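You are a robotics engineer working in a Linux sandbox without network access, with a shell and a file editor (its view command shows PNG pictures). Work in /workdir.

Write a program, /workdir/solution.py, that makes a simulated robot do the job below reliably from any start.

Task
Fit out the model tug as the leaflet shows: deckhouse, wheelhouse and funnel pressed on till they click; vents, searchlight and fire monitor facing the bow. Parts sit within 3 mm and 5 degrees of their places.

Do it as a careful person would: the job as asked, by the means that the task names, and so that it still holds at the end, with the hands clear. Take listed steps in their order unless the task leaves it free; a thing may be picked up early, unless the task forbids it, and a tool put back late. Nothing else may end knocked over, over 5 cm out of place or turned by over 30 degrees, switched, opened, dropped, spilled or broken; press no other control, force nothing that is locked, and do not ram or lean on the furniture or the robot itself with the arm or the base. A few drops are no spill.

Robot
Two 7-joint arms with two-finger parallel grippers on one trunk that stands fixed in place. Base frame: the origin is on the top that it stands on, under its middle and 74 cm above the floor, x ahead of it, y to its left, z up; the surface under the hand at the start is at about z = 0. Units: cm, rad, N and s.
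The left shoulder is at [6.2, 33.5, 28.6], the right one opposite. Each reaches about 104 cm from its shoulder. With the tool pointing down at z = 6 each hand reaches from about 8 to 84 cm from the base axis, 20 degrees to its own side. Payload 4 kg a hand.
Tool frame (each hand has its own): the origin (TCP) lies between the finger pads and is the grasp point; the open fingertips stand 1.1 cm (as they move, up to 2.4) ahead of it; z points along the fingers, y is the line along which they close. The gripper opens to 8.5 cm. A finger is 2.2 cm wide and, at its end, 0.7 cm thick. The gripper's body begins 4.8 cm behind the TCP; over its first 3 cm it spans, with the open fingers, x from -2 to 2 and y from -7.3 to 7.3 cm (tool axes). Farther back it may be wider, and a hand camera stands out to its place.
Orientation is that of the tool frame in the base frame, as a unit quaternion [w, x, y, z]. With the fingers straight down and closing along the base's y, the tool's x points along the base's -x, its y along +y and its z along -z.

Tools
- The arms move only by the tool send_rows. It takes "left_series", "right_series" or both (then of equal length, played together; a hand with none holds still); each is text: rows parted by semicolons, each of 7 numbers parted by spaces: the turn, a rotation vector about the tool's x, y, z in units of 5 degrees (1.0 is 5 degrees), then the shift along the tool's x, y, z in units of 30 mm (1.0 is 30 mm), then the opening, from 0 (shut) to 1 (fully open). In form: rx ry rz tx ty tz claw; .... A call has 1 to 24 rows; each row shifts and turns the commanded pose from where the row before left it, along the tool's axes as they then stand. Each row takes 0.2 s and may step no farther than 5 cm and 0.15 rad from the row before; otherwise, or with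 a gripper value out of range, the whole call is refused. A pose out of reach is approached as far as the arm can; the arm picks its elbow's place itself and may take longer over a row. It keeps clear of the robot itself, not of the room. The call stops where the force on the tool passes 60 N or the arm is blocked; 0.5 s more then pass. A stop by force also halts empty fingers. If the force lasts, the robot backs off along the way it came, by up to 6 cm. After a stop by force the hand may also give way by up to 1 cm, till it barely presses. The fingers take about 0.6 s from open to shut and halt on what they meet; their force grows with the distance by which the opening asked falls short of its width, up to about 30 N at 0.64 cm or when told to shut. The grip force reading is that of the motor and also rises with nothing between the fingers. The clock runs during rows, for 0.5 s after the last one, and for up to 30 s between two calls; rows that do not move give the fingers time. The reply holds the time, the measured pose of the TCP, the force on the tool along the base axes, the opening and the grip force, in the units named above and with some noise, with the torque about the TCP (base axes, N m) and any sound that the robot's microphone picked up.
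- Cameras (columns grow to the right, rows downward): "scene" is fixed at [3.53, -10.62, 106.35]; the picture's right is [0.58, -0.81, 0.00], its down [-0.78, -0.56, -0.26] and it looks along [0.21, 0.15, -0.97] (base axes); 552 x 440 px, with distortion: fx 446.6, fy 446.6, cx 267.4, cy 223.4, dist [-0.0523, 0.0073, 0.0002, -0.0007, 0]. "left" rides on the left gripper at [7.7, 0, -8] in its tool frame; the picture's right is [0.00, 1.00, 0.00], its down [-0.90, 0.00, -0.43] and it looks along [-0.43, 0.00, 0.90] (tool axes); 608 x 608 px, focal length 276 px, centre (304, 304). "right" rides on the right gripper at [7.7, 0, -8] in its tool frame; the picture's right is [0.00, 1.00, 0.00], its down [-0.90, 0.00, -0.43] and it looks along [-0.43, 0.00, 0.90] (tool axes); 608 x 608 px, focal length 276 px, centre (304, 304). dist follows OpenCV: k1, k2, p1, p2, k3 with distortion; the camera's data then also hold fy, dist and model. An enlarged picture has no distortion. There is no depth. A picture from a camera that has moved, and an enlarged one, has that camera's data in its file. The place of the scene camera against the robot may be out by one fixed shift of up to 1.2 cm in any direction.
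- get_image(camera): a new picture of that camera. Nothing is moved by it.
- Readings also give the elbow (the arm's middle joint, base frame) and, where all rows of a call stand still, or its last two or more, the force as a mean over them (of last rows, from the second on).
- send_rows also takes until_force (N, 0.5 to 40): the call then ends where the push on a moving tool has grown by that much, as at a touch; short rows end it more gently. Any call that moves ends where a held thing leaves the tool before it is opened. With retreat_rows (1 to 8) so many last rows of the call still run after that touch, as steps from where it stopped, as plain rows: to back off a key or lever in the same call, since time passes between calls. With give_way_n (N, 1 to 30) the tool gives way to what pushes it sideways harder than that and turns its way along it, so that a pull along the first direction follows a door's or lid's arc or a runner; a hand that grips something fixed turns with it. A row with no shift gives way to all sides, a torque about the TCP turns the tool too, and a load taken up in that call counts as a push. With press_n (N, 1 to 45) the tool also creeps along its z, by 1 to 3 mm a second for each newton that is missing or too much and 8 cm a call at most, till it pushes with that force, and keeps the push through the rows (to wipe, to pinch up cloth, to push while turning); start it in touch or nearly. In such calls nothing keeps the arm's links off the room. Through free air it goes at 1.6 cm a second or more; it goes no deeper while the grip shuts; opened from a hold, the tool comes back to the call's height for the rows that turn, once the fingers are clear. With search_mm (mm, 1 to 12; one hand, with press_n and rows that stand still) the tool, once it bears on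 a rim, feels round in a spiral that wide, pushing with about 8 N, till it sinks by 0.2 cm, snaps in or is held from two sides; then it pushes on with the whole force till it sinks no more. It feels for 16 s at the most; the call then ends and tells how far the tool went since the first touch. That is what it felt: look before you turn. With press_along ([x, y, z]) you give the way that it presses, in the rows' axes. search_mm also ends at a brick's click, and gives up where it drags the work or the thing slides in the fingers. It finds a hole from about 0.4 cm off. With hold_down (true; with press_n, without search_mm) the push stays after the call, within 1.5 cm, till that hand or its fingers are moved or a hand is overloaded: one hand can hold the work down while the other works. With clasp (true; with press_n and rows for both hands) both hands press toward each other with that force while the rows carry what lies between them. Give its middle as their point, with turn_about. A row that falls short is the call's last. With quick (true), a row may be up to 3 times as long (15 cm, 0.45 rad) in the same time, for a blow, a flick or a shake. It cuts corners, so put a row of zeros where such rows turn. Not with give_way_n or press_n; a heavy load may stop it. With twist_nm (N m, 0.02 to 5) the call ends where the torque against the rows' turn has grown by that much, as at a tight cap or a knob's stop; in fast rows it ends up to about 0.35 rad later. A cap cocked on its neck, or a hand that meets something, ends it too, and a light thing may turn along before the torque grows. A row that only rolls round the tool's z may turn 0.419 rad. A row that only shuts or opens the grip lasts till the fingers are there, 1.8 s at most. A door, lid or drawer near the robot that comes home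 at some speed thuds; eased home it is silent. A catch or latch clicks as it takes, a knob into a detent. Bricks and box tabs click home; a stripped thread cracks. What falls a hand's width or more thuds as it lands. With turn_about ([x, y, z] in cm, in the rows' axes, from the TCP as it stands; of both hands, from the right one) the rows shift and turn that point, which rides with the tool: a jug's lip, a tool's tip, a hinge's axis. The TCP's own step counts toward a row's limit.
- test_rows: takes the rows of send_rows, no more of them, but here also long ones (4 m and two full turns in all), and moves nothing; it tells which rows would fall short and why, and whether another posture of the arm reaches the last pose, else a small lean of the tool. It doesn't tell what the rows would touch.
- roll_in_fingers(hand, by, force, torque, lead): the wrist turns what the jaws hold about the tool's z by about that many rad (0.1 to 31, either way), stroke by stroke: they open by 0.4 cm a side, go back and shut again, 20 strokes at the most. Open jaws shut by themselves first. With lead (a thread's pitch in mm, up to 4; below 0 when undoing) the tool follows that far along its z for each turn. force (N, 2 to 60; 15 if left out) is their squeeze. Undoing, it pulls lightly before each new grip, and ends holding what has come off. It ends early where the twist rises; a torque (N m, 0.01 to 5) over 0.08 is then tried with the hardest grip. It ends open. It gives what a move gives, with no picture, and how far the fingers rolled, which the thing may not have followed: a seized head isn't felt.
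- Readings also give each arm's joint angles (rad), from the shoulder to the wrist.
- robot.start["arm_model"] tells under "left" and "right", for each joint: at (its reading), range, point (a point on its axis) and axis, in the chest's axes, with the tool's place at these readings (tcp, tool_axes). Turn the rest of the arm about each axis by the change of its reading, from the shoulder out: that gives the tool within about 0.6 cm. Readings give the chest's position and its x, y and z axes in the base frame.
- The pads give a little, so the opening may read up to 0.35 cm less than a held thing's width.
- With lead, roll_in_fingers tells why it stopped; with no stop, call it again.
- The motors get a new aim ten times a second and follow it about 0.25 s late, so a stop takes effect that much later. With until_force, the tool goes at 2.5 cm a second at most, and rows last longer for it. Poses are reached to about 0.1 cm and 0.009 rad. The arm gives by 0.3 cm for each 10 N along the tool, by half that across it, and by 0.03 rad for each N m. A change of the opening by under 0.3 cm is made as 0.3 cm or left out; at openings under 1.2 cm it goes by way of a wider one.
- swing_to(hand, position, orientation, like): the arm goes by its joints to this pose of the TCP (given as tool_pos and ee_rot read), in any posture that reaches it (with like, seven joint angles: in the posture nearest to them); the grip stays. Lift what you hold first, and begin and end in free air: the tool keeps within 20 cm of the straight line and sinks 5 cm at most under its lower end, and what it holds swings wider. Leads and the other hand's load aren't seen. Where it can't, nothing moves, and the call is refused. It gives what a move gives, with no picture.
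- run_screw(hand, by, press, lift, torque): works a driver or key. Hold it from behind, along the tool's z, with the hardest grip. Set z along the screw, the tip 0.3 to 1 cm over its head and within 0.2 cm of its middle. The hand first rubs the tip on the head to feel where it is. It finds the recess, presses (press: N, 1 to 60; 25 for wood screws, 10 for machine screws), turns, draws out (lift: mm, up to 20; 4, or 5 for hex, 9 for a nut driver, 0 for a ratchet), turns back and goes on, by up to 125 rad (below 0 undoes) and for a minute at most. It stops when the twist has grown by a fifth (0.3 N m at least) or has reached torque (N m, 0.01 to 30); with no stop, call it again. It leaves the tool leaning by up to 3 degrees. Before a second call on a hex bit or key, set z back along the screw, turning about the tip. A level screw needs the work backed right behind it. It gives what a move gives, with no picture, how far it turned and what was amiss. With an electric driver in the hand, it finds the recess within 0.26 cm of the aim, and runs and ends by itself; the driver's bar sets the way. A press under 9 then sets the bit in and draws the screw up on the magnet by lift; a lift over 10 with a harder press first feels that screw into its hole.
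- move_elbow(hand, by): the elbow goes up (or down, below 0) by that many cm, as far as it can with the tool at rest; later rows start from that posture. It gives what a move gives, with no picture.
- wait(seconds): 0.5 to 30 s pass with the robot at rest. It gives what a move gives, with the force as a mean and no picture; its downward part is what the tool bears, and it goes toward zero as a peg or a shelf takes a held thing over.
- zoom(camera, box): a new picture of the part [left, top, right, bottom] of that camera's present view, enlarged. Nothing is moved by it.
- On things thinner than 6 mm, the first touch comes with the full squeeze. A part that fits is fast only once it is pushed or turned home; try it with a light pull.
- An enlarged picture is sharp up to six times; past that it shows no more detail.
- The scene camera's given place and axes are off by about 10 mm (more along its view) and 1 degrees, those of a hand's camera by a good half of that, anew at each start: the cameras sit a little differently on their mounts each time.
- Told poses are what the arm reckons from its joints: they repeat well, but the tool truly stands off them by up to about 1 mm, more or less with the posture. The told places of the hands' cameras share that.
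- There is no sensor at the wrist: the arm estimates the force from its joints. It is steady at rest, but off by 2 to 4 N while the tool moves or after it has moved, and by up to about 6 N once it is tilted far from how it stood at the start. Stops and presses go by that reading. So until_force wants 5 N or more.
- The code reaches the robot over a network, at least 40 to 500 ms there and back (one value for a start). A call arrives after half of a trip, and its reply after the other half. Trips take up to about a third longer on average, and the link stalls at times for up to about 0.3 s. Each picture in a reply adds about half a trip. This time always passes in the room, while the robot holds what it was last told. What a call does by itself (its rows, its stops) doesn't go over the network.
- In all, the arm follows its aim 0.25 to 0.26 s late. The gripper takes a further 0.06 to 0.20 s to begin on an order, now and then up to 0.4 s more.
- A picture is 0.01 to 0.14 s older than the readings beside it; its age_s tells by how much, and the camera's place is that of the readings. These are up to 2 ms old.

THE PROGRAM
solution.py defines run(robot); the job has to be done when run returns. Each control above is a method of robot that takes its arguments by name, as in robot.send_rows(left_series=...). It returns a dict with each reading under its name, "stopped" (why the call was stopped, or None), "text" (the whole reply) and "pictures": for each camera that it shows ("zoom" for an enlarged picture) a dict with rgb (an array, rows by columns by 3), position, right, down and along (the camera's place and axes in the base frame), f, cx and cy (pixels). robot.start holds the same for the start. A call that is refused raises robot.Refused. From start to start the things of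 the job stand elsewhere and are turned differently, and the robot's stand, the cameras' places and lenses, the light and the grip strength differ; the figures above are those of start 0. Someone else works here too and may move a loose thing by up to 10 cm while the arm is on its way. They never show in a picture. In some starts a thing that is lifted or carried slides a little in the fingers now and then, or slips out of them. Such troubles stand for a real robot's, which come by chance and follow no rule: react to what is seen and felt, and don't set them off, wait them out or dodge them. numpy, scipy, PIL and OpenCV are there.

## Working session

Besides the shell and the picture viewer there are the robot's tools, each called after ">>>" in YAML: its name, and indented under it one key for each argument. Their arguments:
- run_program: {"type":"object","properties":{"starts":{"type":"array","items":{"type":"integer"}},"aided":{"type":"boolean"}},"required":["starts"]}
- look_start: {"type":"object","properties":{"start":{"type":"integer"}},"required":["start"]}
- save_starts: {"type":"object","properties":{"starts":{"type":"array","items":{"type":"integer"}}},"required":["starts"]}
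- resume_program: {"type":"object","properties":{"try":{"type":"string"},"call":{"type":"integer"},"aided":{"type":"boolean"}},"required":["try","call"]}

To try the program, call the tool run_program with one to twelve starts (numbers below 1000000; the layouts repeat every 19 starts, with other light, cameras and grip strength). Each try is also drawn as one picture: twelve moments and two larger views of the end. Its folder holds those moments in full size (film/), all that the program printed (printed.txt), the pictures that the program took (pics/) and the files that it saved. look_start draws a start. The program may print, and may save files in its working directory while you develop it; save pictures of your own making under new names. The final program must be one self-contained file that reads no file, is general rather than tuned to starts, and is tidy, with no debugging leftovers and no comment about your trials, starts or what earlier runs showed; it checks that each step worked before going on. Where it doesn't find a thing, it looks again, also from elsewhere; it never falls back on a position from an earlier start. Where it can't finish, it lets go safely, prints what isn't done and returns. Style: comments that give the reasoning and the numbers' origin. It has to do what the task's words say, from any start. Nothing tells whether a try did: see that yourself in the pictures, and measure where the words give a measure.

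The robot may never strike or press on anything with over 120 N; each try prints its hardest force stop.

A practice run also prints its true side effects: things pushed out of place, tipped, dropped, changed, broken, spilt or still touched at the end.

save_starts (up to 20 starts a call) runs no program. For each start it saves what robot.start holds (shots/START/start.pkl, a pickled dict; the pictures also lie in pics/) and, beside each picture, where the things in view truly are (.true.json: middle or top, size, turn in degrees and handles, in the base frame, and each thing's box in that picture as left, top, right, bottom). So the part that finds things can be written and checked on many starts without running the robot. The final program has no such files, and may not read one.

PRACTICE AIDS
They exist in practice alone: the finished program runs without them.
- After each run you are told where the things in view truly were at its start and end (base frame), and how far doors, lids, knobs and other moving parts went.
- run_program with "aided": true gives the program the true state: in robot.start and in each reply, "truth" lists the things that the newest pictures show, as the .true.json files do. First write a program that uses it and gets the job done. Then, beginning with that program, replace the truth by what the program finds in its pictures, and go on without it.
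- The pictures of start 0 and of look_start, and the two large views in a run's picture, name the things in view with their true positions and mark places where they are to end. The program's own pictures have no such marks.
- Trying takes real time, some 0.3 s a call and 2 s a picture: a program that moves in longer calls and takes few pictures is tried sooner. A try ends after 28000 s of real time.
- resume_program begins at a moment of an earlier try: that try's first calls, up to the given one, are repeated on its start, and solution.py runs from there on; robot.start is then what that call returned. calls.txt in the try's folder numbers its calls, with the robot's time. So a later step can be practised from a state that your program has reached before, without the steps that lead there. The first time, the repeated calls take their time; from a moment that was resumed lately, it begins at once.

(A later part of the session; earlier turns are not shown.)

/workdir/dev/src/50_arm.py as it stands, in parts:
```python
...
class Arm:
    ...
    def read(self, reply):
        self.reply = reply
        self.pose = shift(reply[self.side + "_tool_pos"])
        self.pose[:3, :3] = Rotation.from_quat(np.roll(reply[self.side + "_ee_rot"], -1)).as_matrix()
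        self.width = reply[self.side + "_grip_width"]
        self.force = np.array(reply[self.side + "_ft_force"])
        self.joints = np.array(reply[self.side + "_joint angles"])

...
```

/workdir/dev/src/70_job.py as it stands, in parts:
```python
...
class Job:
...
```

```bash
cd /workdir/dev; cat src/70_job.py x_debug.py mk.py mont.py draw.py; ps aux | grep python | head
```

```text
# ---------------------------------------------------------------- the job

# Where the camera stands (x, y for the left hand) and which way it lies from the fingers while
# it surveys its half of the table. Four headings let the camera's own errors be told apart.
STATIONS = [(32, 37, 90), (40, 22, 0), (32, 14, -90), (22, 22, -170)]
PARK = (31, 47, 90)
LOOSE = [0.25] * 3 + [6 * DEG] * 3  # the spread of a loose part's pose after the search


def convincing(evidence):
    """A thing in its true pose shows well over these shares of its outline and its colours."""
    _, outline, colours = evidence
    return outline > 0.36 and colours > 0.3 and outline + 0.3 * colours > 0.66


def likeliest(shape, views, poses):
    evidence = [support(shape, views, pose) for pose in poses]
    return max(zip(poses, evidence), key=lambda pair: pair[1])


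class Job:
    def __init__(self, robot):
        self.robot, self.bench = robot, Bench()
        self.arms = [Arm(robot, "left"), Arm(robot, "right")]
        self.active = None  # the arm that is not parked

    # ------------------------------------------------------------ getting about

    def station(self, arm, x, y, way, height):
        return upright_tool((x, y * arm.sign, height), way * DEG * arm.sign) @ shift(-MOUNT[0, 3] * X)

    def travel(self, arm, end, part=None, grip=None, rest=2):
        """Go over everything to a pose. An empty hand stays above the tallest part, wherever that may stand."""
        skyline = self.bench.skyline(part)
        points = load_points(part, grip) if part else gripper(FULLY_OPEN).cloud
        ways = list(routes(arm, arm.aim, end, np.maximum(skyline, 5 if part else 13), points))
        for route in ways:
            if arm.reaches(thinned(route)):
                if not arm.go(route, 14 if part else 22, rest):
                    raise Setback(f"the {arm.side} hand was stopped on its way: {arm.reply['stopped']}")
                return
        if part or not ways:
            raise Setback(f"the {arm.side} arm finds no way")
        # The wrist has wound itself up. A swing may sink by 5 cm, so it is made high up.
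        arm.go([shift(max(27 - arm.aim[2, 3], 0) * Z) @ arm.aim])
        arm.swing(shift(max(27 - end[2, 3], 0) * Z) @ end)
        if not arm.go([end], 22, rest) or norm(arm.pose - end) > 0.5:
            raise Setback(f"the {arm.side} arm falls short")

    def use(self, arm):
        """Only one arm is over the table's middle at a time."""
        if self.active not in (arm, None):
            self.travel(self.active, self.station(self.active, *PARK, 32), rest=0)
        self.active = arm
        return arm

    # ------------------------------------------------------------ finding things

    def survey(self, arm):
        arm.opening, views = FULLY_OPEN, []
        for station in STATIONS:
            self.travel(self.use(arm), self.station(arm, *station, 36))
            views.append(arm.look(box((8, 55), sorted((-16 * arm.sign, 55 * arm.sign)), (0, 0)), 16))
        return views

    def find_upright(self, thing, views, spot):
        self.bench.stage(views, thing, *self.bench.parts)
        poses = [settle_level(thing.shape, views, pose, 0.5, 2 * DEG, [0.8, 0.5, 0.3])
                 for pose in search_upright(thing.shape, views, np.array(spot))]
        thing.pose = max(poses, key=lambda pose: sum(support(thing.shape, views, pose)[1:]))

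    def get_bearings(self, arm):
        """Find how this hand's camera sits, the big things, and the parts on its side."""
        bench, views = self.bench, self.survey(arm)
        board, middle = bench.boards[arm.side], np.array([32, 28 * arm.sign, 0])

        # The board's plain outline is caught from afar, though the views disagree by up to 3 cm at first.
        def trial(pose):
            error, (pose,) = calibrate(views, [(board.shape, pose)], np.eye(4), [2.5, 2, 1.5, 1, 0.6, 0.3])
            return support(board.shape, views, pose)[1], error

        guesses = [search_upright(board.shape, [view], middle)[0] for view in views]
        arm.mount_error = trial(max(guesses, key=lambda pose: trial(pose)[0]))[1]
        for thing, spot in ((bench.hull, (28, 0, 0)), (board, middle), (bench.leaflet, (58, 0, 0)), (bench.basket, (42, 58, 0))):
            if thing.pose is None and spot[1] * arm.sign >= 0:
                self.find_upright(thing, views, spot)
        near = []
        for way in (-140, -20, 100):
            self.travel(arm, upright_tool(bench.hull.pose[:3, 3] + 20 * Z, way * DEG * arm.sign) @ shift(-2.5 * X))
            near.append(arm.look(apply(bench.hull.pose, bench.hull.shape.corners)))
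        bench.stage(views, *bench.things())
        arm.mount_error, (bench.hull.pose, board.pose) = calibrate(
            views + near, [(bench.hull.shape, bench.hull.pose), (board.shape, board.pose)], arm.mount_error, [0.8, 0.5, 0.3, 0.2, 0.15])
        if support(bench.hull.shape, views + near, bench.hull.pose)[1] < 0.5:
            raise Setback("the hull is not made out")
        self.find_parts(views, middle, 26, [part for part in bench.parts if part.pose is None and part.side == arm.side])

    def ground(self, spot, reach):
        return [(board.shape, board.pose, BOARD) for board in self.bench.boards.values()
                if board.pose is not None and norm((board.centre - spot)[:2]) < board.shape.radius + reach]

    def find_part(self, part, views, spots):
        """Look for a part near some spots. Tells whether it is there."""
        self.bench.stage(views, part)
        poses = list(search(part.shape, views, spots, self.ground(np.mean(spots, axis=0), 20), 6))
        if part.pose is not None:
            poses.append(part.pose)
        pose, evidence = likeliest(part.shape, views, [settle(part.shape, views, pose, LOOSE, [0.3, 0.2, 0.12]) for pose in poses])
        part.pose = self.at_rest(part, views, pose) if convincing(evidence) else None
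        return part.pose is not None

    def at_rest(self, part, views, pose):
        """The pose made more exact by knowing that the part lies on the table or on a board."""
        if angle(pose[:3, 2], Z) < (6 if part.rolls else 2.5) * DEG:
            pose = about(apply(pose, part.shape.centre), tip_onto(pose[:3, 2], Z)) @ pose
        lowest = apply(pose, part.shape.corners)[:, 2].min()
        level = min((0, BOARD), key=lambda level: abs(level - lowest))
        if abs(level - lowest) < 0.35:
            pose = shift((level - lowest) * Z) @ pose
        return settle_level(part.shape, views, pose, 0.2, 3 * DEG, [0.2, 0.1])

    def find_parts(self, views, middle, reach, parts):
        """Look for parts all over a region: the conspicuous ones first, so that they mislead no other search."""
        for count in (7, 14):
            for part in sorted(parts, key=lambda part: -len(part.shape.skin)):
                if part.pose is None:
                    self.bench.stage(views)
                    self.find_part(part, views, likely_spots(part.shape, views, np.append(middle[:2], 1.8), reach, count))

    def two_views(self, arm, spot, reach, detail=0.0):
        """Views of a spot's surroundings from above, from left and right of it."""
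        outward = (spot - arm.shoulder)[:2]
        over = np.clip(arm.shoulder[:2] + unit(outward) * max(norm(outward), 22), (20, RIGHT_WALL + 18), (44, 55))
        arm.opening, views = FULLY_OPEN, []
        poses = [upright_tool((*over, 22), np.arctan2(outward[1], outward[0])) @ shift(aside * Y) for aside in (-8, 8)]
        for pose in sorted(poses, key=lambda pose: norm(pose - arm.aim)):
            cloud = apply(pose, gripper(FULLY_OPEN).cloud)
            self.travel(arm, shift(np.clip((self.bench.skyline()[Bench.cells(cloud)] - cloud[:, 2]).max(), 0, 4.5) * Z) @ pose)
            views.append(arm.look(spot + box(reach, reach, 0), detail))
        return views

    def examine(self, part):
        """Look at a part where it was last seen, then round about there, then everywhere. Gives the arm for it."""
        if part.pose is not None:
            arm, spot = self.use(self.arms[int(part.centre[1] < 0)]), part.centre
            if self.find_part(part, self.two_views(arm, spot, part.shape.radius + 3), [spot]):
                return arm
            print(f"The {part.name} is not where it was.")
            self.find_parts(self.two_views(arm, spot, part.shape.radius + 12, 18), spot, 13, [part])
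        for arm in sorted(self.arms, key=lambda arm: arm is not self.active):
            if part.pose is None:
                self.find_parts(self.survey(arm), np.array([32, 22 * arm.sign, 0]), 32, [part])
        raise Setback(f"the {part.name} " + ("is not to be seen" if part.pose is None else "lies elsewhere"))

    # ------------------------------------------------------------ handling a part

    def pick(self, move):
        """Take a part and lift it. Gives the grip as it then is."""
        arm, part, grip = move.arm, move.part, move.grip
        arm.opening = min(grip.width + 3, FULLY_OPEN)
        self.travel(arm, backed(part.pose @ grip.tool, standoff(part, grip)))
        view = arm.look(part.centre + 1.2 * part.shape.radius * VIEWPOINTS)
        self.bench.stage([view], part)
        pose = settle_level(part.shape, [view], part.pose, 0.2, 1.5 * DEG, [0.35, 0.2, 0.1])
        if not convincing(support(part.shape, [view], pose)):
            raise Setback(f"the {part.name} does not lie as it did")
        part.pose = pose
        arm.opening = grip.width + move.spare
        arm.go([backed(pose @ grip.tool, standoff(part, grip) - 0.5)], rest=2)
        arm.go([pose @ grip.tool], 2.5, 1, until_force=8)
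        if norm((arm.pose - pose @ grip.tool)[:3, 3]) > 0.35:
            raise Setback(f"the fingers met something on their way to the {part.name}")
        arm.trim(pose @ grip.tool)
        arm.grip(0)
        if abs(arm.width - grip.width) > 0.6:
            raise Setback(f"the fingers closed to {arm.width:.2f} cm on the {part.name}, not to {grip.width:.2f}")
        # The closing fingers centre the part; across them it stays where it was.
        slip = (inv(arm.pose) @ pose @ grip.tool)[:3, 3] * (1, 0, 1)
        grip = grip._replace(tool=grip.tool @ shift(-slip))
        self.held = part
        if not arm.go([shift(3.5 * Z) @ arm.aim], 5, 2):
            raise Setback(f"the {part.name} was not lifted: {arm.reply['stopped']}")
        return self.check_grip(arm, part, grip, self.look_at_load(arm, part, grip))

    def look_at_load(self, arm, part, grip):
        part.pose = arm.pose @ inv(grip.tool)
        view = arm.look(part.centre + (part.shape.radius + 0.5) * VIEWPOINTS)
        self.bench.stage([view], part)
        return view

    def check_grip(self, arm, part, grip, view):
        """The grip as a view shows it. The pads leave the part free to slide and to pitch, and a round one to roll."""
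        tool = view.hand[1]
        pose = tool @ inv(grip.tool)
        spread = [0.1, 0.1, 0.06, DEG, 1.5 * DEG, (6 if part.rolls else 2) * DEG]
        pose = settle(part.shape, [view], pose, spread, [0.35, 0.2, 0.1, 0.06], tool)
        evidence = support(part.shape, [view], pose)
        if not convincing(evidence):
            raise Setback(f"the {part.name} is not in the fingers as it should be")
        part.pose = pose
        return grip._replace(tool=inv(pose) @ tool)

    def see_ship(self, views, spot):
        """Find the ship anew, by what the views show of it near a spot."""
        bench = self.bench
        members = [(bench.hull.shape, np.eye(4))] + [(part.shape, part.aboard) for part in bench.fitted()]
        before, pivot = bench.hull.pose, apply(inv(bench.hull.pose), spot)

        def place(x):
            return [inv(view.camera) @ nudged(before, x, pivot) @ aboard for view in views for _, aboard in members]

        x = fit([(shape, view) for view in views for shape, _ in members], place,
                [0.2, 0.2, 0.03, 0.1 * DEG, 0.1 * DEG, DEG], [0.4, 0.25, 0.12, 0.07], 900)
        bench.move_ship(nudged(before, x, pivot))

    def fit_on(self, move, grip):
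        arm, part, bench = move.arm, move.part, self.bench
        seat = inv(bench.hull.pose) @ move.target
        hover = 2.4
        while gap(part.shape, shift(hover * Z) @ move.target, bench.things(part)) < 0.6:
            hover += 0.4
        self.travel(arm, shift(hover * Z) @ move.target @ grip.tool, part, grip)
        for height in (1.2, 0.95):
            part.pose = arm.pose @ inv(grip.tool)
            view = arm.look(np.vstack([apply(pose, part.shape.corners) for pose in (part.pose, move.target)]
                                      + [move.target[:3, 3] + box(3, 3, 0)]))
            bench.stage([view])
            grip = self.check_grip(arm, part, grip, view)
            bench.stage([view])
            self.see_ship([view], move.target[:3, 3])
            arm.go([shift(height * Z) @ bench.hull.pose @ seat @ grip.tool], 3, 2)
        home = bench.hull.pose @ seat @ grip.tool
        arm.trim(shift(0.95 * Z) @ home)
        down = {"press_along": (-home[2, :3]).tolist()}
        arm.go([shift(-1.3 * Z) @ arm.aim], 0.6, until_force=6)
        if (arm.pose - home)[2, 3] > 0.35:
            arm.go([], rest=2, press_n=10, search_mm=4, **down)
        if part.clicks:
            arm.go([], rest=10, press_n=28, **down)
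        else:
            arm.go([], rest=4, press_n=9, **down)
        self.let_go(arm, part, grip)
        part.pose = bench.hull.pose @ seat
        self.inspect(arm, part, seat)

    def let_go(self, arm, part, grip):
        # The arm gives by 0.3 cm for each 10 N, and would spring down by that when the fingers open.
        arm.go([shift(0.02 * Z) @ arm.pose], rest=1)
        arm.grip(grip.width + LET_GO)
        self.held = None
        arm.go([backed(arm.aim, standoff(part, grip))], 4)

    def inspect(self, arm, part, seat):
        bench = self.bench
        arm.opening = FULLY_OPEN
        views = []
        above = shift((max(apply(thing.pose, thing.shape.corners)[:, 2].max() for thing in bench.fitted() + [part]) + 4 - arm.aim[2, 3]).clip(0) * Z) @ arm.aim
        for aside in (-4, 4):
            arm.go([above, above @ shift((-3, aside, 0))], rest=2)
            views.append(arm.look(part.centre + (part.shape.radius + 1.5) * VIEWPOINTS))
        bench.stage(views)
        self.see_ship(views, part.centre)
        part.pose = settle(part.shape, views, bench.hull.pose @ seat, [0.1, 0.1, 0.3, 3 * DEG, 3 * DEG, 6 * DEG], [0.4, 0.2, 0.1, 0.06])
        off = inv(bench.hull.pose @ seat) @ part.pose
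        part.aboard = seat

    def set_down(self, move, grip):
        arm, part = move.arm, move.part
        self.travel(arm, shift(2 * Z) @ move.target @ grip.tool, part, grip)
        grip = self.check_grip(arm, part, grip, self.look_at_load(arm, part, grip))
        arm.go([shift(0.4 * Z) @ move.target @ grip.tool], 3, 1)
        arm.go([shift(-0.4 * Z) @ move.target @ grip.tool], 0.5, until_force=5)
        self.let_go(arm, part, grip)
        part.pose = move.target

    def advance(self, part):
        arm = self.examine(part)
        move = plan(self.bench, arm, part)
        if not move:
            raise Setback(f"there is no way to take the {part.name}")
        grip = self.pick(move)
        (self.fit_on if move.final else self.set_down)(move, grip)

    def run(self):
        # The shelf hangs over the far side of the table: both wrists come out from under it before they rise.
        for arm in self.arms:
            arm.go([shift((31 - arm.aim[0, 3], 26 * arm.sign - arm.aim[1, 3], 0)) @ arm.aim])
        for arm in self.arms[::-1]:
            arm.swing(self.station(arm, *PARK, 32))
        for arm in self.arms[::-1]:
            self.get_bearings(arm)
        for part in self.bench.parts:
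            for _ in range(4):
                if part.aboard is None:
                    try:
                        self.advance(part)
                    except Setback as setback:
                        print(f"Setback: {setback}.")
                        self.active.grip(min(self.active.width + 1, FULLY_OPEN))
        self.use(None)


def run(robot):
    Job(robot).run()
# ---- development hooks
import pickle,time,sys,traceback
np.set_printoptions(suppress=True,linewidth=220,precision=2)
LOG=open('log.txt','w'); REC=[]; T0=time.time(); JOB=[]
def log(*a): print(*a,file=LOG,flush=True)
def six(T): return f"{T[:3,3]} {(turn_between(np.eye(4),T)/DEG).round(1)}"
def wrap(owner,name):
    def deco(f):
        old=getattr(owner,name) if owner else globals()[name]
        new=lambda *a,**k:f(old,*a,**k)
        setattr(owner,name,new) if owner else globals().__setitem__(name,new)
    return deco
def caller(n=3): return sys._getframe(n).f_code.co_name
NV=[0]; TRUTH=[[]]
@wrap(Arm,'look')
def _(old,a,*x,**k):
    v=old(a,*x,**k); v.n=NV[0]; NV[0]+=1; s=255/max(255,np.percentile(v.rgb,99.95))
    cv2.imwrite(f'v{v.n:03d}.jpg',np.clip(v.rgb*s+.5,0,255).astype('u1')[...,::-1],[cv2.IMWRITE_JPEG_QUALITY,96,cv2.IMWRITE_JPEG_SAMPLING_FACTOR,cv2.IMWRITE_JPEG_SAMPLING_FACTOR_444])
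    REC.append(dict(kind='view',n=v.n,f=v.f,centre=v.centre,told=v.told,camera=v.camera,w=a.width,side=a.side,by=caller(),pose=a.pose,q=a.joints,things={t.name:t.pose for t in JOB[0].bench.things()},fitted=[p.name for p in JOB[0].bench.fitted()]))
    return v
@wrap(Arm,'go')
def _(old,a,poses,*x,**k):
    r=old(a,poses,*x,**k); R=a.reply
    extra=[l for l in R['text'].split('\n') if not any(l.startswith(p) for p in ('left_','right_','time_s','chest'))]
    if k.keys()-{'rest'} or R['stopped'] or caller() in('grip','trim','let_go') or R.get('sound'):
        log(f"   go {caller()} t={R['time_s']:.0f} {({q:v for q,v in k.items() if q not in ('press_along','rest')})} p={a.pose[:3,3]} F={a.force.round(0)} w={a.width}",' '.join(extra)[:230])
    return r
@wrap(Arm,'swing')
def _(old,a,p): log('  SWING',a.side,a.joints,a.posture(p)); return old(a,p)
def name_of(shape): return ([t.name for t in [JOB[0].bench.hull]+JOB[0].bench.parts if t.shape is shape]+[None])[0]
@wrap(None,'support')
def _(old,shape,views,pose):
    r=old(shape,views,pose); n=name_of(shape); c=caller()
    if n and c not in('<listcomp>','<lambda>','likeliest'): log(f'  support {c} {n} v{[v.n for v in views]} {np.array(r)}'); REC.append(dict(kind='fit',by=c,name=n,views=[v.n for v in views],pose=pose,ev=r))
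    return r
@wrap(None,'likeliest')
def _(old,shape,views,poses):
    p,r=old(shape,views,poses); n=name_of(shape)
    log(f'  likeliest {caller()} {n} v{[v.n for v in views]} {np.array(r)} c={apply(p,shape.centre)} tilt {angle(p[:3,2],Z)/DEG:.0f} yaw {np.arctan2(p[1,0],p[0,0])/DEG:.0f} low {apply(p,shape.corners)[:,2].min():.2f}'); REC.append(dict(kind='fit',by=caller(),name=n,views=[v.n for v in views],pose=p,ev=r))
    return p,r
@wrap(None,'plan')
def _(old,b,arm,p,*x):
    t=time.time(); m=old(b,arm,p,*x)
    log(f"PLAN {p.name} {arm.side} {time.time()-t:.0f}s at {time.time()-T0:.0f}s",m and f"final={m.final} w={m.grip.width:.2f} y={m.grip.tool[:3,1]} tip={apply(m.grip.tool,fingertip(m.grip.width)*Z)} lean {lean(p.pose@m.grip.tool)/DEG:.0f}->{lean(m.target@m.grip.tool)/DEG:.0f} spare {m.spare} take={(p.pose@m.grip.tool)[:3,3]} leave={(m.target@m.grip.tool)[:3,3]}")
    return m
@wrap(Job,'check_grip')
def _(old,j,arm,part,grip,*x):
    g=old(j,arm,part,grip,*x); c=part.shape.centre
    log('  grip change',apply(inv(g.tool),c)-apply(inv(grip.tool),c),(turn_between(inv(grip.tool),inv(g.tool))/DEG).round(1)); return g
@wrap(Job,'see_ship')
def _(old,j,views,spot):
    b=j.bench.hull.pose; r=old(j,views,spot); a=j.bench.hull.pose
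    log('  ship change',apply(a@inv(b),spot)-spot,(turn_between(b,a)/DEG).round(2)); REC.append(dict(kind='fit',by='see_ship',name='hull',views=[v.n for v in views],pose=a,ev=(0,0,0))); return r
@wrap(Job,'inspect')
def _(old,j,arm,part,seat):
    try: return old(j,arm,part,seat)
    finally:
        if part.pose is not None:
            log('  SEATED',part.name,six(inv(j.bench.hull.pose@seat)@part.pose)); REC.append(dict(kind='fit',by='seated',name=part.name,views=[NV[0]-2,NV[0]-1],pose=part.pose,ev=(0,0,0)))
def run(robot):
    JOB.append(Job(robot))
    try: JOB[0].run()
    except Exception: log(traceback.format_exc()); print(traceback.format_exc()[-600:])
    pickle.dump(REC,open('rec.pkl','wb')); print(f"{time.time()-T0:.0f}s real")
import sys,glob,re
def models():
    return open('/workdir/dev/models_head.txt').read()+'\n\n'+open('/workdir/dev/models.txt').read().replace('~','').strip()+'\n'
if __name__=='__main__':
    open('/workdir/dev/src/20_models.py','w').write(models())
    parts=[open(f).read().strip() for f in sorted(glob.glob('/workdir/dev/src/*.py'))+sys.argv[1:]]
    open('/workdir/solution.py','w').write('\n\n\n'.join(parts)+'\n')
import cv2,numpy as np,pickle,sys
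def montage(ims,cols,size=None,out='/tmp/a.png',labels=None):
    ims=[np.ascontiguousarray(i) for i in ims]
    if size: ims=[cv2.resize(i,(size,size),interpolation=cv2.INTER_AREA if size<i.shape[0] else cv2.INTER_CUBIC) for i in ims]
    if labels:
        for i,l in zip(ims,labels): cv2.putText(i,str(l),(3,16),0,0.5,(255,0,255),1,cv2.LINE_AA)
    while len(ims)%cols: ims.append(ims[0]*0)
    cv2.imwrite(out,np.vstack([np.hstack(ims[i:i+cols]) for i in range(0,len(ims),cols)])[...,::-1])
def overlay(view,items,crop=True,size=400,n=500,gamma=0.8,pad=1.15):
    im=(255*(view.rgb/255)**gamma).astype('u1')
    if crop:
        s,T=items[0]; uv=view.project(apply(T,s.corners)); c=(uv.min(0)+uv.max(0))/2; h=(uv.max(0)-uv.min(0)).max()/2*pad+4
    else: c=np.array([303.5,303.5]); h=304
    k=-size/2/h; M=np.array([[k,0,size/2-k*c[0]],[0,k,size/2-k*c[1]]])
    im=cv2.warpAffine(im,M,(size,size),flags=cv2.INTER_CUBIC)
    for s,T in items:
        if not len(s.edges) or not n: continue
        P=s.outline(apply(inv(T),view.camera[:3,3]),n)[0]; P=apply(T,P); P=P[view.shows(P,s)]
        for u in np.round(view.project(P)*k+M[:,2]).astype(int):
            if 0<=u[0]<size and 0<=u[1]<size: im[u[1],u[0]]=(0,255,255)
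    return im
def rectify(view,T,u,v,o,ur,vr,size=470,step=0.5):
    sc=size/max(ur[1]-ur[0],vr[1]-vr[0])
    a=ur[0]+np.arange(size)/sc; b=vr[1]-np.arange(size)/sc
    P=np.array(o)+a[None,:,None]*np.array(u)+b[:,None,None]*np.array(v)
    im=cv2.remap(view.rgb,view.project(apply(T,P)).astype('f4'),None,cv2.INTER_CUBIC)
    im=(255*(im.clip(0,255)/255)**.7).astype('u1'); g=im.copy()
    for t in np.arange(np.ceil(ur[0]/step),a[-1]/step)*step: x=int(round((t-ur[0])*sc)); g[:,x:x+1]=(0,255,255)
    for t in np.arange(np.ceil(b[-1]/step),vr[1]/step)*step: y=int(round((vr[1]-t)*sc)); g[y:y+1]=(0,255,255)
    im=(im*.7+g*.3).astype('u1')
    for t in np.arange(np.ceil(ur[0]/step/2),a[-1]/step/2)*step*2: cv2.putText(im,f'{t:g}',(int((t-ur[0])*sc)+1,size-3),0,.4,(255,255,0),1,cv2.LINE_AA)
    for t in np.arange(np.ceil(b[-1]/step/2),vr[1]/step/2)*step*2: cv2.putText(im,f'{t:g}',(1,int((vr[1]-t)*sc)-1),0,.4,(255,255,0),1,cv2.LINE_AA)
    return im
agent     3327  0.0  0.0   4320  2656 ?        S    01:44   0:00 grep python
```

```bash
cd /workdir/dev; ls ../runs | tail -5; ls ../shots | head -3; cat ../shots/9/pics/*scene*.true.json | head -c 1800; echo; python3 - <<'E'
s=open('x_debug.py').read()
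s=s.replace("""def run(robot):
    JOB.append(Job(robot))""","""class Proxy:
    def __init__(s,r): s._r=r
    def __getattr__(s,n):
        v=getattr(s._r,n)
        if n=='zoom':
            def f(**k):
                r=v(**k); TRUTH[0]=r.get('truth') or []; return r
            return f
        return v
def run(robot):
    JOB.append(Job(Proxy(robot)))""")
s=s.replace("REC.append(dict(kind='view',","REC.append(dict(kind='view',truth=TRUTH[0],")
open('x_debug.py','w').write(s)
E
python3 mk.py x_debug.py
```

```text
009_start206
009_start207
009_start208
010_start13
010_start9
0
1
10
{"time_s": 0.0, "things": [{"name": "tug hull on its plinth", "centre": [29.6, -5.0, 3.8], "size": [30.0, 10.0, 7.6], "yaw": 145.0, "tilt": 0, "foot_top_z": [0.0, 7.6], "box": [232, 183, 354, 284]}, {"name": "wheelhouse roof", "centre": [26.9, -29.2, 1.8], "size": [4.4, 4.4, 1.8], "yaw": -171.0, "tilt": 0, "foot_top_z": [0.9, 2.7], "box": [382, 273, 405, 298]}, {"name": "brass searchlight", "centre": [30.2, -39.7, 2.1], "size": [1.3, 1.2, 2.4], "yaw": -67.0, "tilt": 0, "foot_top_z": [0.9, 3.3], "box": [442, 285, 451, 293]}, {"name": "red fire monitor", "centre": [44.7, -32.7, 2.2], "size": [2.2, 1.1, 2.5], "yaw": 107.0, "tilt": 0, "foot_top_z": [0.9, 3.4], "box": [429, 215, 438, 222]}, {"name": "yellow mast", "centre": [40.1, -33.9, 5.9], "size": [1.3, 4.2, 10.0], "yaw": -32.0, "tilt": 0, "foot_top_z": [0.9, 10.9], "box": [428, 220, 449, 242]}, {"name": "cowl vent", "centre": [36.4, 29.0, 2.5], "size": [1.3, 1.5, 3.2], "yaw": -177.0, "tilt": 0, "foot_top_z": [0.9, 4.1], "box": [163, 150, 172, 160]}, {"name": "cowl vent", "centre": [23.4, 26.4, 2.5], "size": [1.3, 1.5, 3.2], "yaw": -153.0, "tilt": 0, "foot_top_z": [0.9, 4.1], "box": [149, 202, 157, 211]}, {"name": "green anchor windlass",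 "centre": [30.3, -35.1, 1.9], "size": [2.0, 3.0, 2.0], "yaw": 26.0, "tilt": 0, "foot_top_z": [0.9, 2.9], "box": [416, 276, 433, 287]}, {"name": "blue towing winch", "centre": [23.8, 17.2, 2.3], "size": [2.6, 3.6, 2.8], "yaw": 56.0, "tilt": 0, "foot_top_z": [0.9, 3.7], "box": [181, 212, 201, 230]}, {"name": "orange lifeboat", "centre": [29.6, 32.9, 2.0], "size": [2.0, 5.0, 2.1], "yaw": -152.0, "tilt": 0, "foot_top_z": [0.9, 3.0], "box": [128, 169, 151, 180]}, {"name": "flagstaff", "centre": [28.3, 20.7, 3.6], "size": [2.5, 1.1, 5.4], "yaw": -88.0, "tilt": 0, "foot_top_z": [0.9, 6.3], "bo
```

>>> run_program:
  starts: [9,13]
  aided: true

```text
start 9: the program ran to its end; ended at 1500 s after 1178 calls; force stops 0; side effects: none; picture: runs/011_start9/film.png
truly, at the start (base frame, cm): tug hull on its plinth middle [29.6, -5.0, 3.8], turned 145.0 degrees; wheelhouse roof middle [26.9, -29.2, 1.8], turned -171.0 degrees; brass searchlight middle [30.2, -39.7, 2.1], turned -67.0 degrees; red fire monitor middle [44.7, -32.7, 2.2], turned 107.0 degrees; yellow mast middle [40.1, -33.9, 5.9], turned -32.0 degrees; cowl vent middle [36.4, 29.0, 2.5], turned -177.0 degrees; cowl vent middle [23.4, 26.4, 2.5], turned -153.0 degrees; green anchor windlass middle [30.3, -35.1, 1.9], turned 26.0 degrees; blue towing winch middle [23.8, 17.2, 2.3], turned 56.0 degrees; orange lifeboat middle [29.6, 32.9, 2.0], turned -152.0 degrees; flagstaff middle [28.3, 20.7, 3.6], turned -88.0 degrees; white deckhouse middle [41.2, 17.3, 2.5], turned -85.0 degrees; brown wheelhouse middle [38.3, -40.2, 2.4], turned 101.0 degrees; yellow funnel middle [43.0, 30.9, 3.2], turned 39.0 degrees; wheelhouse board middle [34.8, -31.5, 0.8], turned -89.0 degrees; tug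 leaflet middle [61.5, 5.4, 13.3], turned -91.0 degrees
truly, at the end (base frame, cm): tug hull on its plinth middle [29.5, -5.0, 3.8], turned 145.0 degrees; wheelhouse roof middle [26.9, -29.2, 1.8], turned -171.0 degrees; brass searchlight middle [30.2, -39.7, 2.1], turned -67.0 degrees; red fire monitor middle [44.7, -32.7, 2.1], turned 107.0 degrees; yellow mast middle [40.1, -33.9, 5.9], turned -32.0 degrees; cowl vent middle [32.2, -8.7, 10.2], turned 142.0 degrees; cowl vent middle [23.5, 26.5, 2.5], turned -153.0 degrees; green anchor windlass middle [21.2, 0.9, 7.2], turned 145.0 degrees; blue towing winch middle [35.8, -9.5, 7.6], turned 145.0 degrees; orange lifeboat middle [38.6, -11.5, 7.3], turned 144.0 degrees; flagstaff middle [33.2, 20.2, 1.5], turned 141.0 degrees; white deckhouse middle [29.1, -4.7, 7.8], turned 144.0 degrees; brown wheelhouse middle [38.3, -40.2, 2.4], turned 101.0 degrees; yellow funnel middle [43.1, 31.0, 3.2], turned 39.0 degrees; blue t-shirt middle [35.9, 55.1, 3.9], its own corners (two of the hem, then the upper outer ends) [[27.8, 55.6, 0.6], [35.4, 57.4, 0.5], [37.5, 45.3, 0.5], [29.8, 62.4, 0.7]], the middle of its top edge [45.1, 49.9, 0.6], 17% lying open; wheelhouse board middle [34.8, -31.5, 0.8], turned -89.0 degrees
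Setback: the windlass is not to be seen.
Setback: the windlass lies elsewhere.
Setback: the fingers met something on their way to the winch.
Setback: the fingers met something on their way to the flagstaff.
Setback: the flagstaff is not in the fingers as it should be.
Setback: the flagstaff is not in the fingers as it should be.
The flagstaff is not where it was.
Setback: the flagstaff lies elsewhere.
Setback: the starboard vent lies elsewhere.
The starboard vent is not where it was.
Setback: the starboard vent lies elsewhere.
Setback: the starboard vent does not lie as it did.
The starboard vent is not where it was.
Setback: the starboard vent lies elsewhere.
Setback: the fingers met something on their way to the funnel.
Setback: the fingers met something on their way to the funnel.
Setback: the fingers met something on their way to the funnel.
Setback: the fingers met something on their way to the funnel.
Setback: the fingers met something on their way to the wheelhouse.
Setback: the fingers met something on their way to the wheelhouse.
Setback: the fingers met something on their way to the wheelhouse.
Setback: the fingers met something on their way to the wheelhouse.
Setback: the fingers met something on their way to the roof.
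Setback: the fingers met something on their way to the roof.
Setback: the fingers met something on their way to the roof.
Setback: the fingers met something on their way to the roof.
Setback: there is no way to take the fire monitor.
Setback: there is no way to take the fire monitor.
Setback: there is no way to take the fire monitor.
Setback: there is no way to take the fire monitor.
Setback: the fingers met something on their way to the searchlight.
Setback: the fingers met something on their way to the searchlight.
Setback: the fingers met something on their way to the searchlight.
Setback: the fingers met something on their way to the searchlight.
Setback: the fingers met something on their way to the mast.
Setback: the fingers met something on their way to the mast.
Setback: the fingers met something on their way to the mast.
Setback: the fingers met something on their way to the mast.
1988s real

start 13: the program ran to its end; ended at 1055 s after 740 calls; force stops 0; side effects: none; picture: runs/011_start13/film.png
truly, at the start (base frame, cm): tug hull on its plinth middle [25.3, 12.5, 3.8], turned 158.0 degrees; wheelhouse roof middle [39.2, -28.1, 1.8], turned 2.0 degrees; brass searchlight middle [29.5, -15.8, 2.1], turned -27.0 degrees; red fire monitor middle [33.6, -30.7, 1.3], turned -176.0 degrees; yellow mast middle [24.0, -29.4, 5.9], turned -168.0 degrees; cowl vent middle [29.6, 40.7, 2.5], turned 25.0 degrees; cowl vent middle [20.0, 26.2, 1.6], turned 110.0 degrees; green anchor windlass middle [19.2, -16.7, 1.9], turned 10.0 degrees; blue towing winch middle [28.5, 45.9, 2.3], turned 81.0 degrees; orange lifeboat middle [35.1, 29.9, 2.0], turned 76.0 degrees; flagstaff middle [23.6, 31.1, 3.6], turned -90.0 degrees; white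 deckhouse middle [39.2, 39.8, 2.5], turned -171.0 degrees; brown wheelhouse middle [37.1, -16.8, 2.4], turned 11.0 degrees; yellow funnel middle [34.7, 46.4, 3.2], turned -92.0 degrees; tug leaflet middle [55.8, 4.4, 13.3], turned -92.0 degrees; deckhouse board middle [29.8, 37.0, 0.8], turned -90.0 degrees
truly, at the end (base frame, cm): tug hull on its plinth middle [25.5, 12.7, 3.8], turned 159.0 degrees; wheelhouse roof middle [21.4, 14.6, 10.2], turned 159.0 degrees; brass searchlight middle [21.6, 16.2, 11.0], turned 156.0 degrees; red fire monitor middle [33.6, -30.7, 1.3], turned -176.0 degrees; yellow mast middle [24.2, 13.2, 13.6], turned 159.0 degrees; cowl vent middle [29.6, 40.8, 2.5], turned 25.0 degrees; cowl vent middle [20.1, 26.8, 1.4], turned 115.0 degrees; green anchor windlass middle [15.9, 16.3, 7.2], turned -21.0 degrees; blue towing winch middle [32.8, 9.9, 7.6], turned 159.0 degrees; orange lifeboat middle [35.9, 8.8, 7.3], turned -21.0 degrees; flagstaff middle [39.0, 7.6, 8.9], turned 159.0 degrees; white deckhouse middle [25.0, 12.9, 7.8], turned 159.0 degrees; brown wheelhouse middle [37.1, -16.8, 2.4], turned 11.0 degrees; yellow funnel middle [26.9, 12.2, 10.9], turned -63.0 degrees; deckhouse board middle [29.8, 37.0, 0.8], turned -90.0 degrees; wheelhouse board middle [29.8, -20.0, 0.8], turned -90.0 degrees
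Setback: the fingers met something on their way to the winch.
Setback: the fingers met something on their way to the port vent.
Setback: the fingers met something on their way to the port vent.
Setback: the fingers met something on their way to the port vent.
Setback: the fingers met something on their way to the port vent.
Setback: the fingers met something on their way to the starboard vent.
Setback: the fingers met something on their way to the starboard vent.
Setback: the fingers met something on their way to the starboard vent.
Setback: the fingers met something on their way to the starboard vent.
Setback: the fingers met something on their way to the wheelhouse.
Setback: the fingers met something on their way to the wheelhouse.
Setback: the fingers met something on their way to the wheelhouse.
Setback: the wheelhouse does not lie as it did.
Setback: the fingers met something on their way to the roof.
Setback: the fingers met something on their way to the roof.
Setback: the fingers met something on their way to the roof.
Setback: there is no way to take the fire monitor.
Setback: there is no way to take the fire monitor.
Setback: there is no way to take the fire monitor.
Setback: there is no way to take the fire monitor.
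Setback: the fingers met something on their way to the mast.
1270s real
```

```bash
cd /workdir/runs; rm -rf 011_*/pics; cut -c1-330 011_start13/log.txt | head -130
```

```text
  SWING right [ 0.   -0.09 -0.24  1.97 -0.02  1.26  2.91] [-0.25 -0.11 -0.    1.92 -0.    1.33 -1.32]
  SWING left [-1.36  0.26 -1.86  2.    0.27  1.22  2.53] [-0.25 -0.11  0.    1.92  0.    1.33 -1.32]
  support get_bearings hull v[0, 1, 2, 3, 4, 5, 6] [76.39  0.76  0.95]
  likeliest find_part wheelhouse v[0, 1, 2, 3] [8.41 0.74 0.8 ] c=[ 37.1  -16.75   2.37] tilt 0 yaw 11 low 0.85
  likeliest find_part roof v[0, 1, 2, 3] [13.22  0.73  0.97] c=[ 39.18 -28.09   1.75] tilt 1 yaw 2 low 0.80
  likeliest find_part windlass v[0, 1, 2, 3] [6.03 0.46 0.85] c=[ 19.16 -16.67   1.94] tilt 1 yaw -170 low 0.91
  likeliest find_part mast v[0, 1, 2, 3] [11.32  0.68  0.81] c=[ 23.97 -29.39   5.92] tilt 0 yaw -168 low 0.91
  likeliest find_part searchlight v[0, 1, 2, 3] [3.43 0.66 0.78] c=[ 29.46 -15.77   2.11] tilt 1 yaw -28 low 0.90
  likeliest find_part fire monitor v[0, 1, 2, 3] [3.99 0.67 0.88] c=[ 33.56 -30.68   1.32] tilt 0 yaw -176 low 0.06
  support get_bearings hull v[7, 8, 9, 10, 11, 12, 13] [115.9    0.75   0.95]
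  likeliest find_part deckhouse v[7, 8, 9, 10] [61.79  0.77  0.95] c=[39.19 39.79  2.53] tilt 1 yaw -171 low 0.82
  likeliest find_part winch v[7, 8, 9, 10] [11.99  0.65  0.9 ] c=[28.45 45.96  2.26] tilt 0 yaw -99 low 0.85
  likeliest find_part funnel v[7, 8, 9, 10] [13.39  0.78  0.89] c=[34.67 46.44  3.26] tilt 0 yaw -25 low 1.00
  likeliest find_part lifeboat v[7, 8, 9, 10] [15.58  0.81  0.94] c=[35.06 29.92  1.96] tilt 2 yaw -104 low 0.90
  likeliest find_part flagstaff v[7, 8, 9, 10] [6.51 0.69 0.82] c=[23.56 31.1   3.66] tilt 0 yaw -90 low 0.92
  likeliest find_part port vent v[7, 8, 9, 10] [3.27 0.59 0.88] c=[29.55 40.76  2.53] tilt 1 yaw 25 low 0.94
  likeliest find_part starboard vent v[7, 8, 9, 10] [3.06 0.54 0.94] c=[19.99 26.29  1.61] tilt 1 yaw 109 low 0.02
  likeliest find_part deckhouse v[14, 15] [70.83  0.8   0.96] c=[39.2  39.76  2.57] tilt 1 yaw -171 low 0.90
PLAN deckhouse left 4s at 270s final=True w=4.80 y=[0. 1. 0.] tip=[0.  0.  0.8] lean 0->0 spare 1.5 take=[39.19 39.76  3.88] leave=[24.83 12.65  9.12]
  support pick deckhouse v[16] [49.32  0.86  0.94]
   go pick t=190 {'until_force': 8} p=[39.2  39.84  3.77] F=[-0.  0.  1.] w=6.34 left joints allow a turn about the tool's z of: [4.189, -4.363]
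   go trim t=192 {} p=[39.23 39.83  3.9 ] F=[0. 1. 1.] w=6.34 left joints allow a turn about the tool's z of: [4.189, -4.363]
   go trim t=192 {} p=[39.18 39.73  3.87] F=[-0. -0.  1.] w=6.34 left joints allow a turn about the tool's z of: [4.189, -4.363]
   go trim t=194 {} p=[39.26 39.75  3.89] F=[-0. -1.  2.] w=6.34 left joints allow a turn about the tool's z of: [4.189, -4.363]
   go grip t=195 {} p=[39.26 39.75  3.91] F=[-0. -1.  1.] w=4.8 left joints allow a turn about the tool's z of: [4.189, -4.363]
  support check_grip deckhouse v[17] [29.78  0.88  0.86]
  grip change [ 0.02  0.02 -0.08] [-0.3 -0.2  0.2]
  support check_grip deckhouse v[18] [-17.82   0.87   0.66]
  grip change [ 0.01 -0.01 -0.06] [ 0.3  0.5 -0. ]
  ship change [ 0.01  0.02 -0.  ] [-0.01 -0.01  0.01]
  support check_grip deckhouse v[19] [6.56 0.89 0.75]
  grip change [ 0.  0. -0.] [-0. -0.  0.]
  ship change [-0.02 -0.01  0.01] [-0.01 -0.01 -0.02]
   go trim t=208 {} p=[24.82 12.69 10.02] F=[-1.  0. -0.] w=4.8 left joints allow a turn about the tool's z of: [5.061, -4.189]
   go trim t=209 {} p=[24.86 12.66  9.87] F=[ 0. -1. -0.] w=4.8 left joints allow a turn about the tool's z of: [5.061, -4.189]
   go trim t=210 {} p=[24.81 12.67 10.  ] F=[ 0. -1. -0.] w=4.8 left joints allow a turn about the tool's z of: [5.236, -4.189]
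   go fit_on t=211 {'until_force': 6} p=[24.84 12.63  9.95] F=[ 3. -2.  1.] w=4.8 left joints allow a turn about the tool's z of: [5.236, -4.189] stopped in row 3 (left hand): the force on the tool changed by as much as was asked; the commanded pose now lies on the row's line, as far along as the tool got
   go fit_on t=219 {'press_n': 10, 'search_mm': 4} p=[25.02 12.87  9.37] F=[ 3. -0.  3.] w=4.83 left joints allow a turn about the tool's z of: [5.236, -4.014] the left tool went since the first touch: [0.12, 0.24, 0.01] stopped in row 2 (left hand): it sank and bears again, or is held from two sides; the commanded pose is n
   go fit_on t=222 {'press_n': 28} p=[25.04 12.87  9.2 ] F=[ 2.  6. 26.] w=4.83 left joints allow a turn about the tool's z of: [4.887, -4.014] heard: snap
   go let_go t=223 {} p=[25.04 12.87  9.2 ] F=[ 1.  4. 26.] w=4.83 left joints allow a turn about the tool's z of: [4.887, -4.014]
   go grip t=224 {} p=[25.03 12.88  9.19] F=[-0.  1.  3.] w=5.41 left joints allow a turn about the tool's z of: [5.236, -4.014]
   go let_go t=226 {} p=[24.97 12.83 12.01] F=[-1. -1.  2.] w=5.41 left joints allow a turn about the tool's z of: [5.236, -4.189]
  ship change [ 0.1   0.12 -0.01] [-0.01 -0.02  0.57]
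  SEATED deckhouse [-0.03 -0.07  0.15] [ 0.7 -0.1  0.9]
  likeliest find_part windlass v[22, 23] [14.84  0.68  0.85] c=[ 19.2  -16.69   2.03] tilt 0 yaw -170 low 1.02
PLAN windlass right 4s at 341s final=True w=1.96 y=[-1.  0.  0.] tip=[-0.   -0.35  0.35] lean 8->8 spare 1.5 take=[ 19.05 -16.04   3.61] leave=[16.15 16.98  8.9 ]
  support pick windlass v[24] [16.3   0.85  0.85]
   go pick t=257 {'until_force': 8} p=[ 19.08 -16.2    3.54] F=[-0. -1. -1.] w=3.39 right joints allow a turn about the tool's z of: [4.887, -3.84]
   go trim t=258 {} p=[ 19.06 -16.01   3.59] F=[-0. -2. -1.] w=3.39 right joints allow a turn about the tool's z of: [3.142, -3.84]
   go trim t=259 {} p=[ 19.06 -16.02   3.58] F=[-0. -2. -1.] w=3.39 right joints allow a turn about the tool's z of: [3.142, -3.84]
   go trim t=260 {} p=[ 19.15 -16.13   3.69] F=[-0. -2. -1.] w=3.39 right joints allow a turn about the tool's z of: [3.142, -3.84]
   go grip t=261 {} p=[ 19.15 -16.13   3.68] F=[-0. -2. -1.] w=1.98 right joints allow a turn about the tool's z of: [3.142, -3.84]
  support check_grip windlass v[25] [16.77  0.88  0.88]
  grip change [ 0.04  0.   -0.07] [-0.3  0.2 -0.2]
  support check_grip windlass v[26] [16.1   0.88  0.84]
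  grip change [ 0.01  0.   -0.01] [-0.2  0.   0.1]
  ship change [ 0.   -0.03 -0.01] [0.02 0.01 0.34]
  support check_grip windlass v[27] [14.18  0.84  0.75]
  grip change [ 0.02 -0.   -0.02] [ 0.   0.1 -0.1]
  ship change [ 0.01 -0.01  0.  ] [0.   0.01 0.23]
   go trim t=274 {} p=[16.1  16.78  9.85] F=[ 1. -2. -1.] w=1.98 right joints allow a turn about the tool's z of: [0.873, -4.014]
   go fit_on t=276 {'until_force': 6} p=[16.09 16.81  8.98] F=[1. 0. 0.] w=1.98 right joints allow a turn about the tool's z of: [0.873, -4.014] stopped in row 11 (right hand): the force on the tool changed by as much as was asked; the commanded pose now lies on the row's line, as far along as the tool got
   go fit_on t=278 {'press_n': 9} p=[16.1  16.82  8.98] F=[ 0. -1.  9.] w=1.98 right joints allow a turn about the tool's z of: [0.873, -4.014]
   go let_go t=279 {} p=[16.1  16.83  8.98] F=[ 0. -1.  9.] w=1.98 right joints allow a turn about the tool's z of: [0.873, -4.014]
   go grip t=281 {} p=[16.09 16.81  8.97] F=[ 1. -0. -0.] w=2.56 right joints allow a turn about the tool's z of: [0.873, -4.014]
   go let_go t=282 {} p=[16.26 17.18 11.25] F=[ 0. -1. -2.] w=2.56 right joints allow a turn about the tool's z of: [0.873, -3.84]
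  ship change [0.   0.04 0.03] [-0.02 -0.03  0.2 ]
  SEATED windlass [0.03 0.01 0.1 ] [-0.2  0.1 -0.2]
  likeliest find_part winch v[30, 31] [14.12  0.74  0.9 ] c=[28.49 45.9   2.4 ] tilt 0 yaw -99 low 0.99
PLAN winch left 2s at 397s final=True w=3.56 y=[ 0. -1.  0.] tip=[0.8 0.  0.4] lean 0->0 spare 1.5 take=[28.33 45.08  3.58] leave=[33.48  9.67  8.91]
  support pick winch v[32] [11.05  0.69  0.91]
   go pick t=315 {'until_force': 8} p=[28.4  45.21  2.98] F=[0. 0. 1.] w=5.12 left joints allow a turn about the tool's z of: [2.269, -6.283] stopped in row 7 (left hand): the force on the tool changed by as much as was asked; the commanded pose now lies on the row's line, as far along as the tool got
   go grip t=316 {} p=[28.4  45.21  2.98] F=[1. 0. 0.] w=6.11 left joints allow a turn about the tool's z of: [2.269, -6.283]
  likeliest find_part winch v[33, 34] [14.94  0.76  0.89] c=[28.48 45.89  2.39] tilt 1 yaw -99 low 0.97
PLAN winch left 2s at 418s final=True w=3.56 y=[ 0. -1.  0.] tip=[0.8 0.  0.4] lean 0->0 spare 1.5 take=[28.32 45.08  3.58] leave=[33.48  9.67  8.91]
  support pick winch v[35] [10.37  0.67  0.91]
   go pick t=338 {'until_force': 8} p=[28.4  45.04  3.58] F=[-1. -1.  3.] w=5.12 left joints allow a turn about the tool's z of: [2.269, -6.283]
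   go trim t=340 {} p=[28.42 45.16  3.59] F=[ 0. -1.  0.] w=5.12 left joints allow a turn about the tool's z of: [2.269, -6.283]
   go grip t=341 {} p=[28.41 45.15  3.58] F=[ 0. -1.  0.] w=3.58 left joints allow a turn about the tool's z of: [2.269, -6.283]
  support check_grip winch v[36] [10.97  0.66  0.93]
  grip change [-0.07  0.01 -0.01] [-0.1  2.1  0.1]
  support check_grip winch v[37] [9.88 0.67 0.89]
  grip change [-0.01  0.    0.01] [0.2 0.3 0. ]
  ship change [ 0.   -0.02 -0.  ] [-0.01  0.01 -0.08]
  support check_grip winch v[38] [9.71 0.68 0.88]
  grip change [-0.01  0.    0.01] [-0.1  0.9 -0.3]
  ship change [-0.01 -0.03  0.02] [0.   0.01 0.29]
   go trim t=356 {} p=[33.68  9.6   9.85] F=[ 0. -0. -0.] w=3.58 left joints allow a turn about the tool's z of: [4.538, -4.014]
   go trim t=357 {} p=[33.55  9.5   9.82] F=[ 0. -2.  1.] w=3.58 left joints allow a turn about the tool's z of: [4.538, -4.014]
   go trim t=358 {} p=[33.55  9.61  9.83] F=[ 0. -2.  1.] w=3.58 left joints allow a turn about the tool's z of: [4.538, -4.014]
   go fit_on t=360 {'until_force': 6} p=[33.58  9.61  8.87] F=[-0. -1.  3.] w=3.58 left joints allow a turn about the tool's z of: [4.538, -4.014] stopped in row 10 (left hand): the force on the tool changed by as much as was asked; the commanded pose now lies on the row's line, as far along as the tool got
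   go fit_on t=362 {'press_n': 9} p=[33.59  9.61  8.87] F=[-1. -1.  8.] w=3.58 left joints allow a turn about the tool's z of: [4.538, -4.014]
   go let_go t=363 {} p=[33.58  9.6   8.87] F=[-1. -1.  9.] w=3.58 left joints allow a turn about the tool's z of: [4.538, -4.014]
   go grip t=364 {} p=[33.58  9.6   8.86] F=[-1. -2.  3.] w=4.19 left joints allow a turn about the tool's z of: [4.538, -4.014]
   go let_go t=366 {} p=[33.8   9.56 12.13] F=[-1. -0.  0.] w=4.19 left joints allow a turn about the tool's z of: [4.538, -4.014]
  ship change [0.03 0.01 0.02] [-0.01  0.04 -0.14]
  SEATED winch [0.03 0.   0.06] [-0.   0.3  0.1]
  likeliest find_part lifeboat v[41, 42] [18.04  0.85  0.96] c=[35.09 29.9   2.08] tilt 0 yaw 76 low 1.06
PLAN lifeboat left 8s at 477s final=True w=5.00 y=[ 0. -1.  0.] tip=[0.  0.  0.9] lean 0->0 spare 1.5 take=[35.06 29.9   3.89] leave=[35.95  8.71  9.25]
  support pick lifeboat v[43] [20.08  0.89  0.96]
   go pick t=390 {'until_force': 8} p=[35.06 29.83  3.63] F=[-0.  1.  3.] w=6.53 left joints allow a turn about the tool's z of: [5.76, -2.967]
   go trim t=391 {} p=[35.2  29.82  3.93] F=[1. 2. 1.] w=6.53 left joints allow a turn about the tool's z of: [5.76, -2.967]
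   go trim t=392 {} p=[35.07 29.84  3.82] F=[2. 1. 1.] w=6.53 left joints allow a turn about the tool's z of: [5.76, -2.967]
   go trim t=393 {} p=[35.2  29.82  3.94] F=[-1. -1.  1.] w=6.53 left joints allow a turn about the tool's z of: [5.76, -2.967]
   go grip t=395 {} p=[35.19 29.82  3.93] F=[-1. -1.  2.] w=4.99 left joints allow a turn about the tool's z of: [5.76, -2.967]
  support check_grip lifeboat v[44] [17.29  0.93  0.8 ]
  grip change [ 0.06  0.02 -0.12] [-0.1  0.2  0.3]
  support check_grip lifeboat v[45] [17.02  0.93  0.78]
  grip change [ 0.02  0.   -0.03] [-0.1  0.  -0.1]
  ship change [-0.01 -0.01 -0.02] [-0.01  0.02 -0.02]
  support check_grip lifeboat v[46] [16.54  0.93  0.76]
  grip change [ 0.01  0.   -0.01] [-0.2  0.1 -0.2]
  ship change [0.   0.01 0.  ] [0.01 0.02 0.22]
   go trim t=407 {} p=[35.88  8.79 10.01] F=[ 1. -2.  1.] w=4.99 left joints allow a turn about the tool's z of: [4.538, -3.84]
   go trim t=408 {} p=[35.89  8.67 10.13] F=[ 1. -1.  1.] w=4.99 left joints allow a turn about the tool's z of: [4.538, -3.84]
   go trim t=409 {} p=[35.88  8.78 10.02] F=[2. 1. 1.] w=4.99 left joints allow a turn about the tool's z of: [4.538, -3.84]
   go fit_on t=411 {'until_force': 6} p=[35.87  8.78  9.19] F=[ 2. -0.  2.] w=4.99 left joints allow a turn about the tool's z of: [4.538, -3.84] stopped in row 10 (left hand): the force on the tool changed by as much as was asked; the commanded pose now lies on the row's line, as far along as the tool got
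   go fit_on t=413 {'press_n': 9} p=[35.87  8.77  9.19] F=[1. 1. 9.] w=4.99 left joints allow a turn about the tool's z of: [4.538, -3.84]
   go let_go t=414 {} p=[35.88  8.77  9.19] F=[1. 1. 9.] w=4.99 left joints allow a turn about the tool's z of: [4.538, -3.84]
   go grip t=416 {} p=[35.87  8.78  9.19] F=[ 2. -0.  1.] w=5.7 left joints allow a turn about the tool's z of: [4.538, -3.84]
   go let_go t=417 {} p=[35.9   8.79 11.18] F=[ 1. -3.  2.] w=5.7 left joints allow a turn about the tool's z of: [4.538, -3.84]
  ship change [-0.01  0.    0.  ] [-0.    0.02 -0.21]
  SEATED lifeboat [-0.01  0.02  0.09] [-0.1  0.1  0.1]
  likeliest find_part flagstaff v[49, 50] [9.81 0.84 0.83] c=[23.61 31.1   3.77] tilt 0 yaw -90 low 1.03
PLAN flagstaff left 3s at 527s final=True w=1.08 y=[0. 1. 0.] tip=[-0.6   0.    0.94] lean 32->32 spare 1.5 take=[23.57 29.76  3.87] leave=[37.75  8.03  9.22]
  support pick flagstaff v[51] [8.21 0.89 0.95]
   go pick t=439 {'until_force': 8} p=[23.53 29.7   3.64] F=[ 1. -2.  2.] w=2.59 left joints allow a turn about the tool's z of: [6.283, -2.269]
   go trim t=440 {} p=[23.66 29.63  3.88] F=[ 1. -2. -0.] w=2.59 left joints allow a turn about the tool's z of: [6.283, -2.269]
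   go trim t=441 {} p=[23.66 29.64  3.88] F=[ 1. -2. -0.] w=2.59 left joints allow a turn about the tool's z of: [6.283, -2.269]
   go trim t=442 {} p=[23.55 29.75  3.87] F=[ 1. -1. -1.] w=2.59 left joints allow a turn about the tool's z of: [6.283, -2.269]
```

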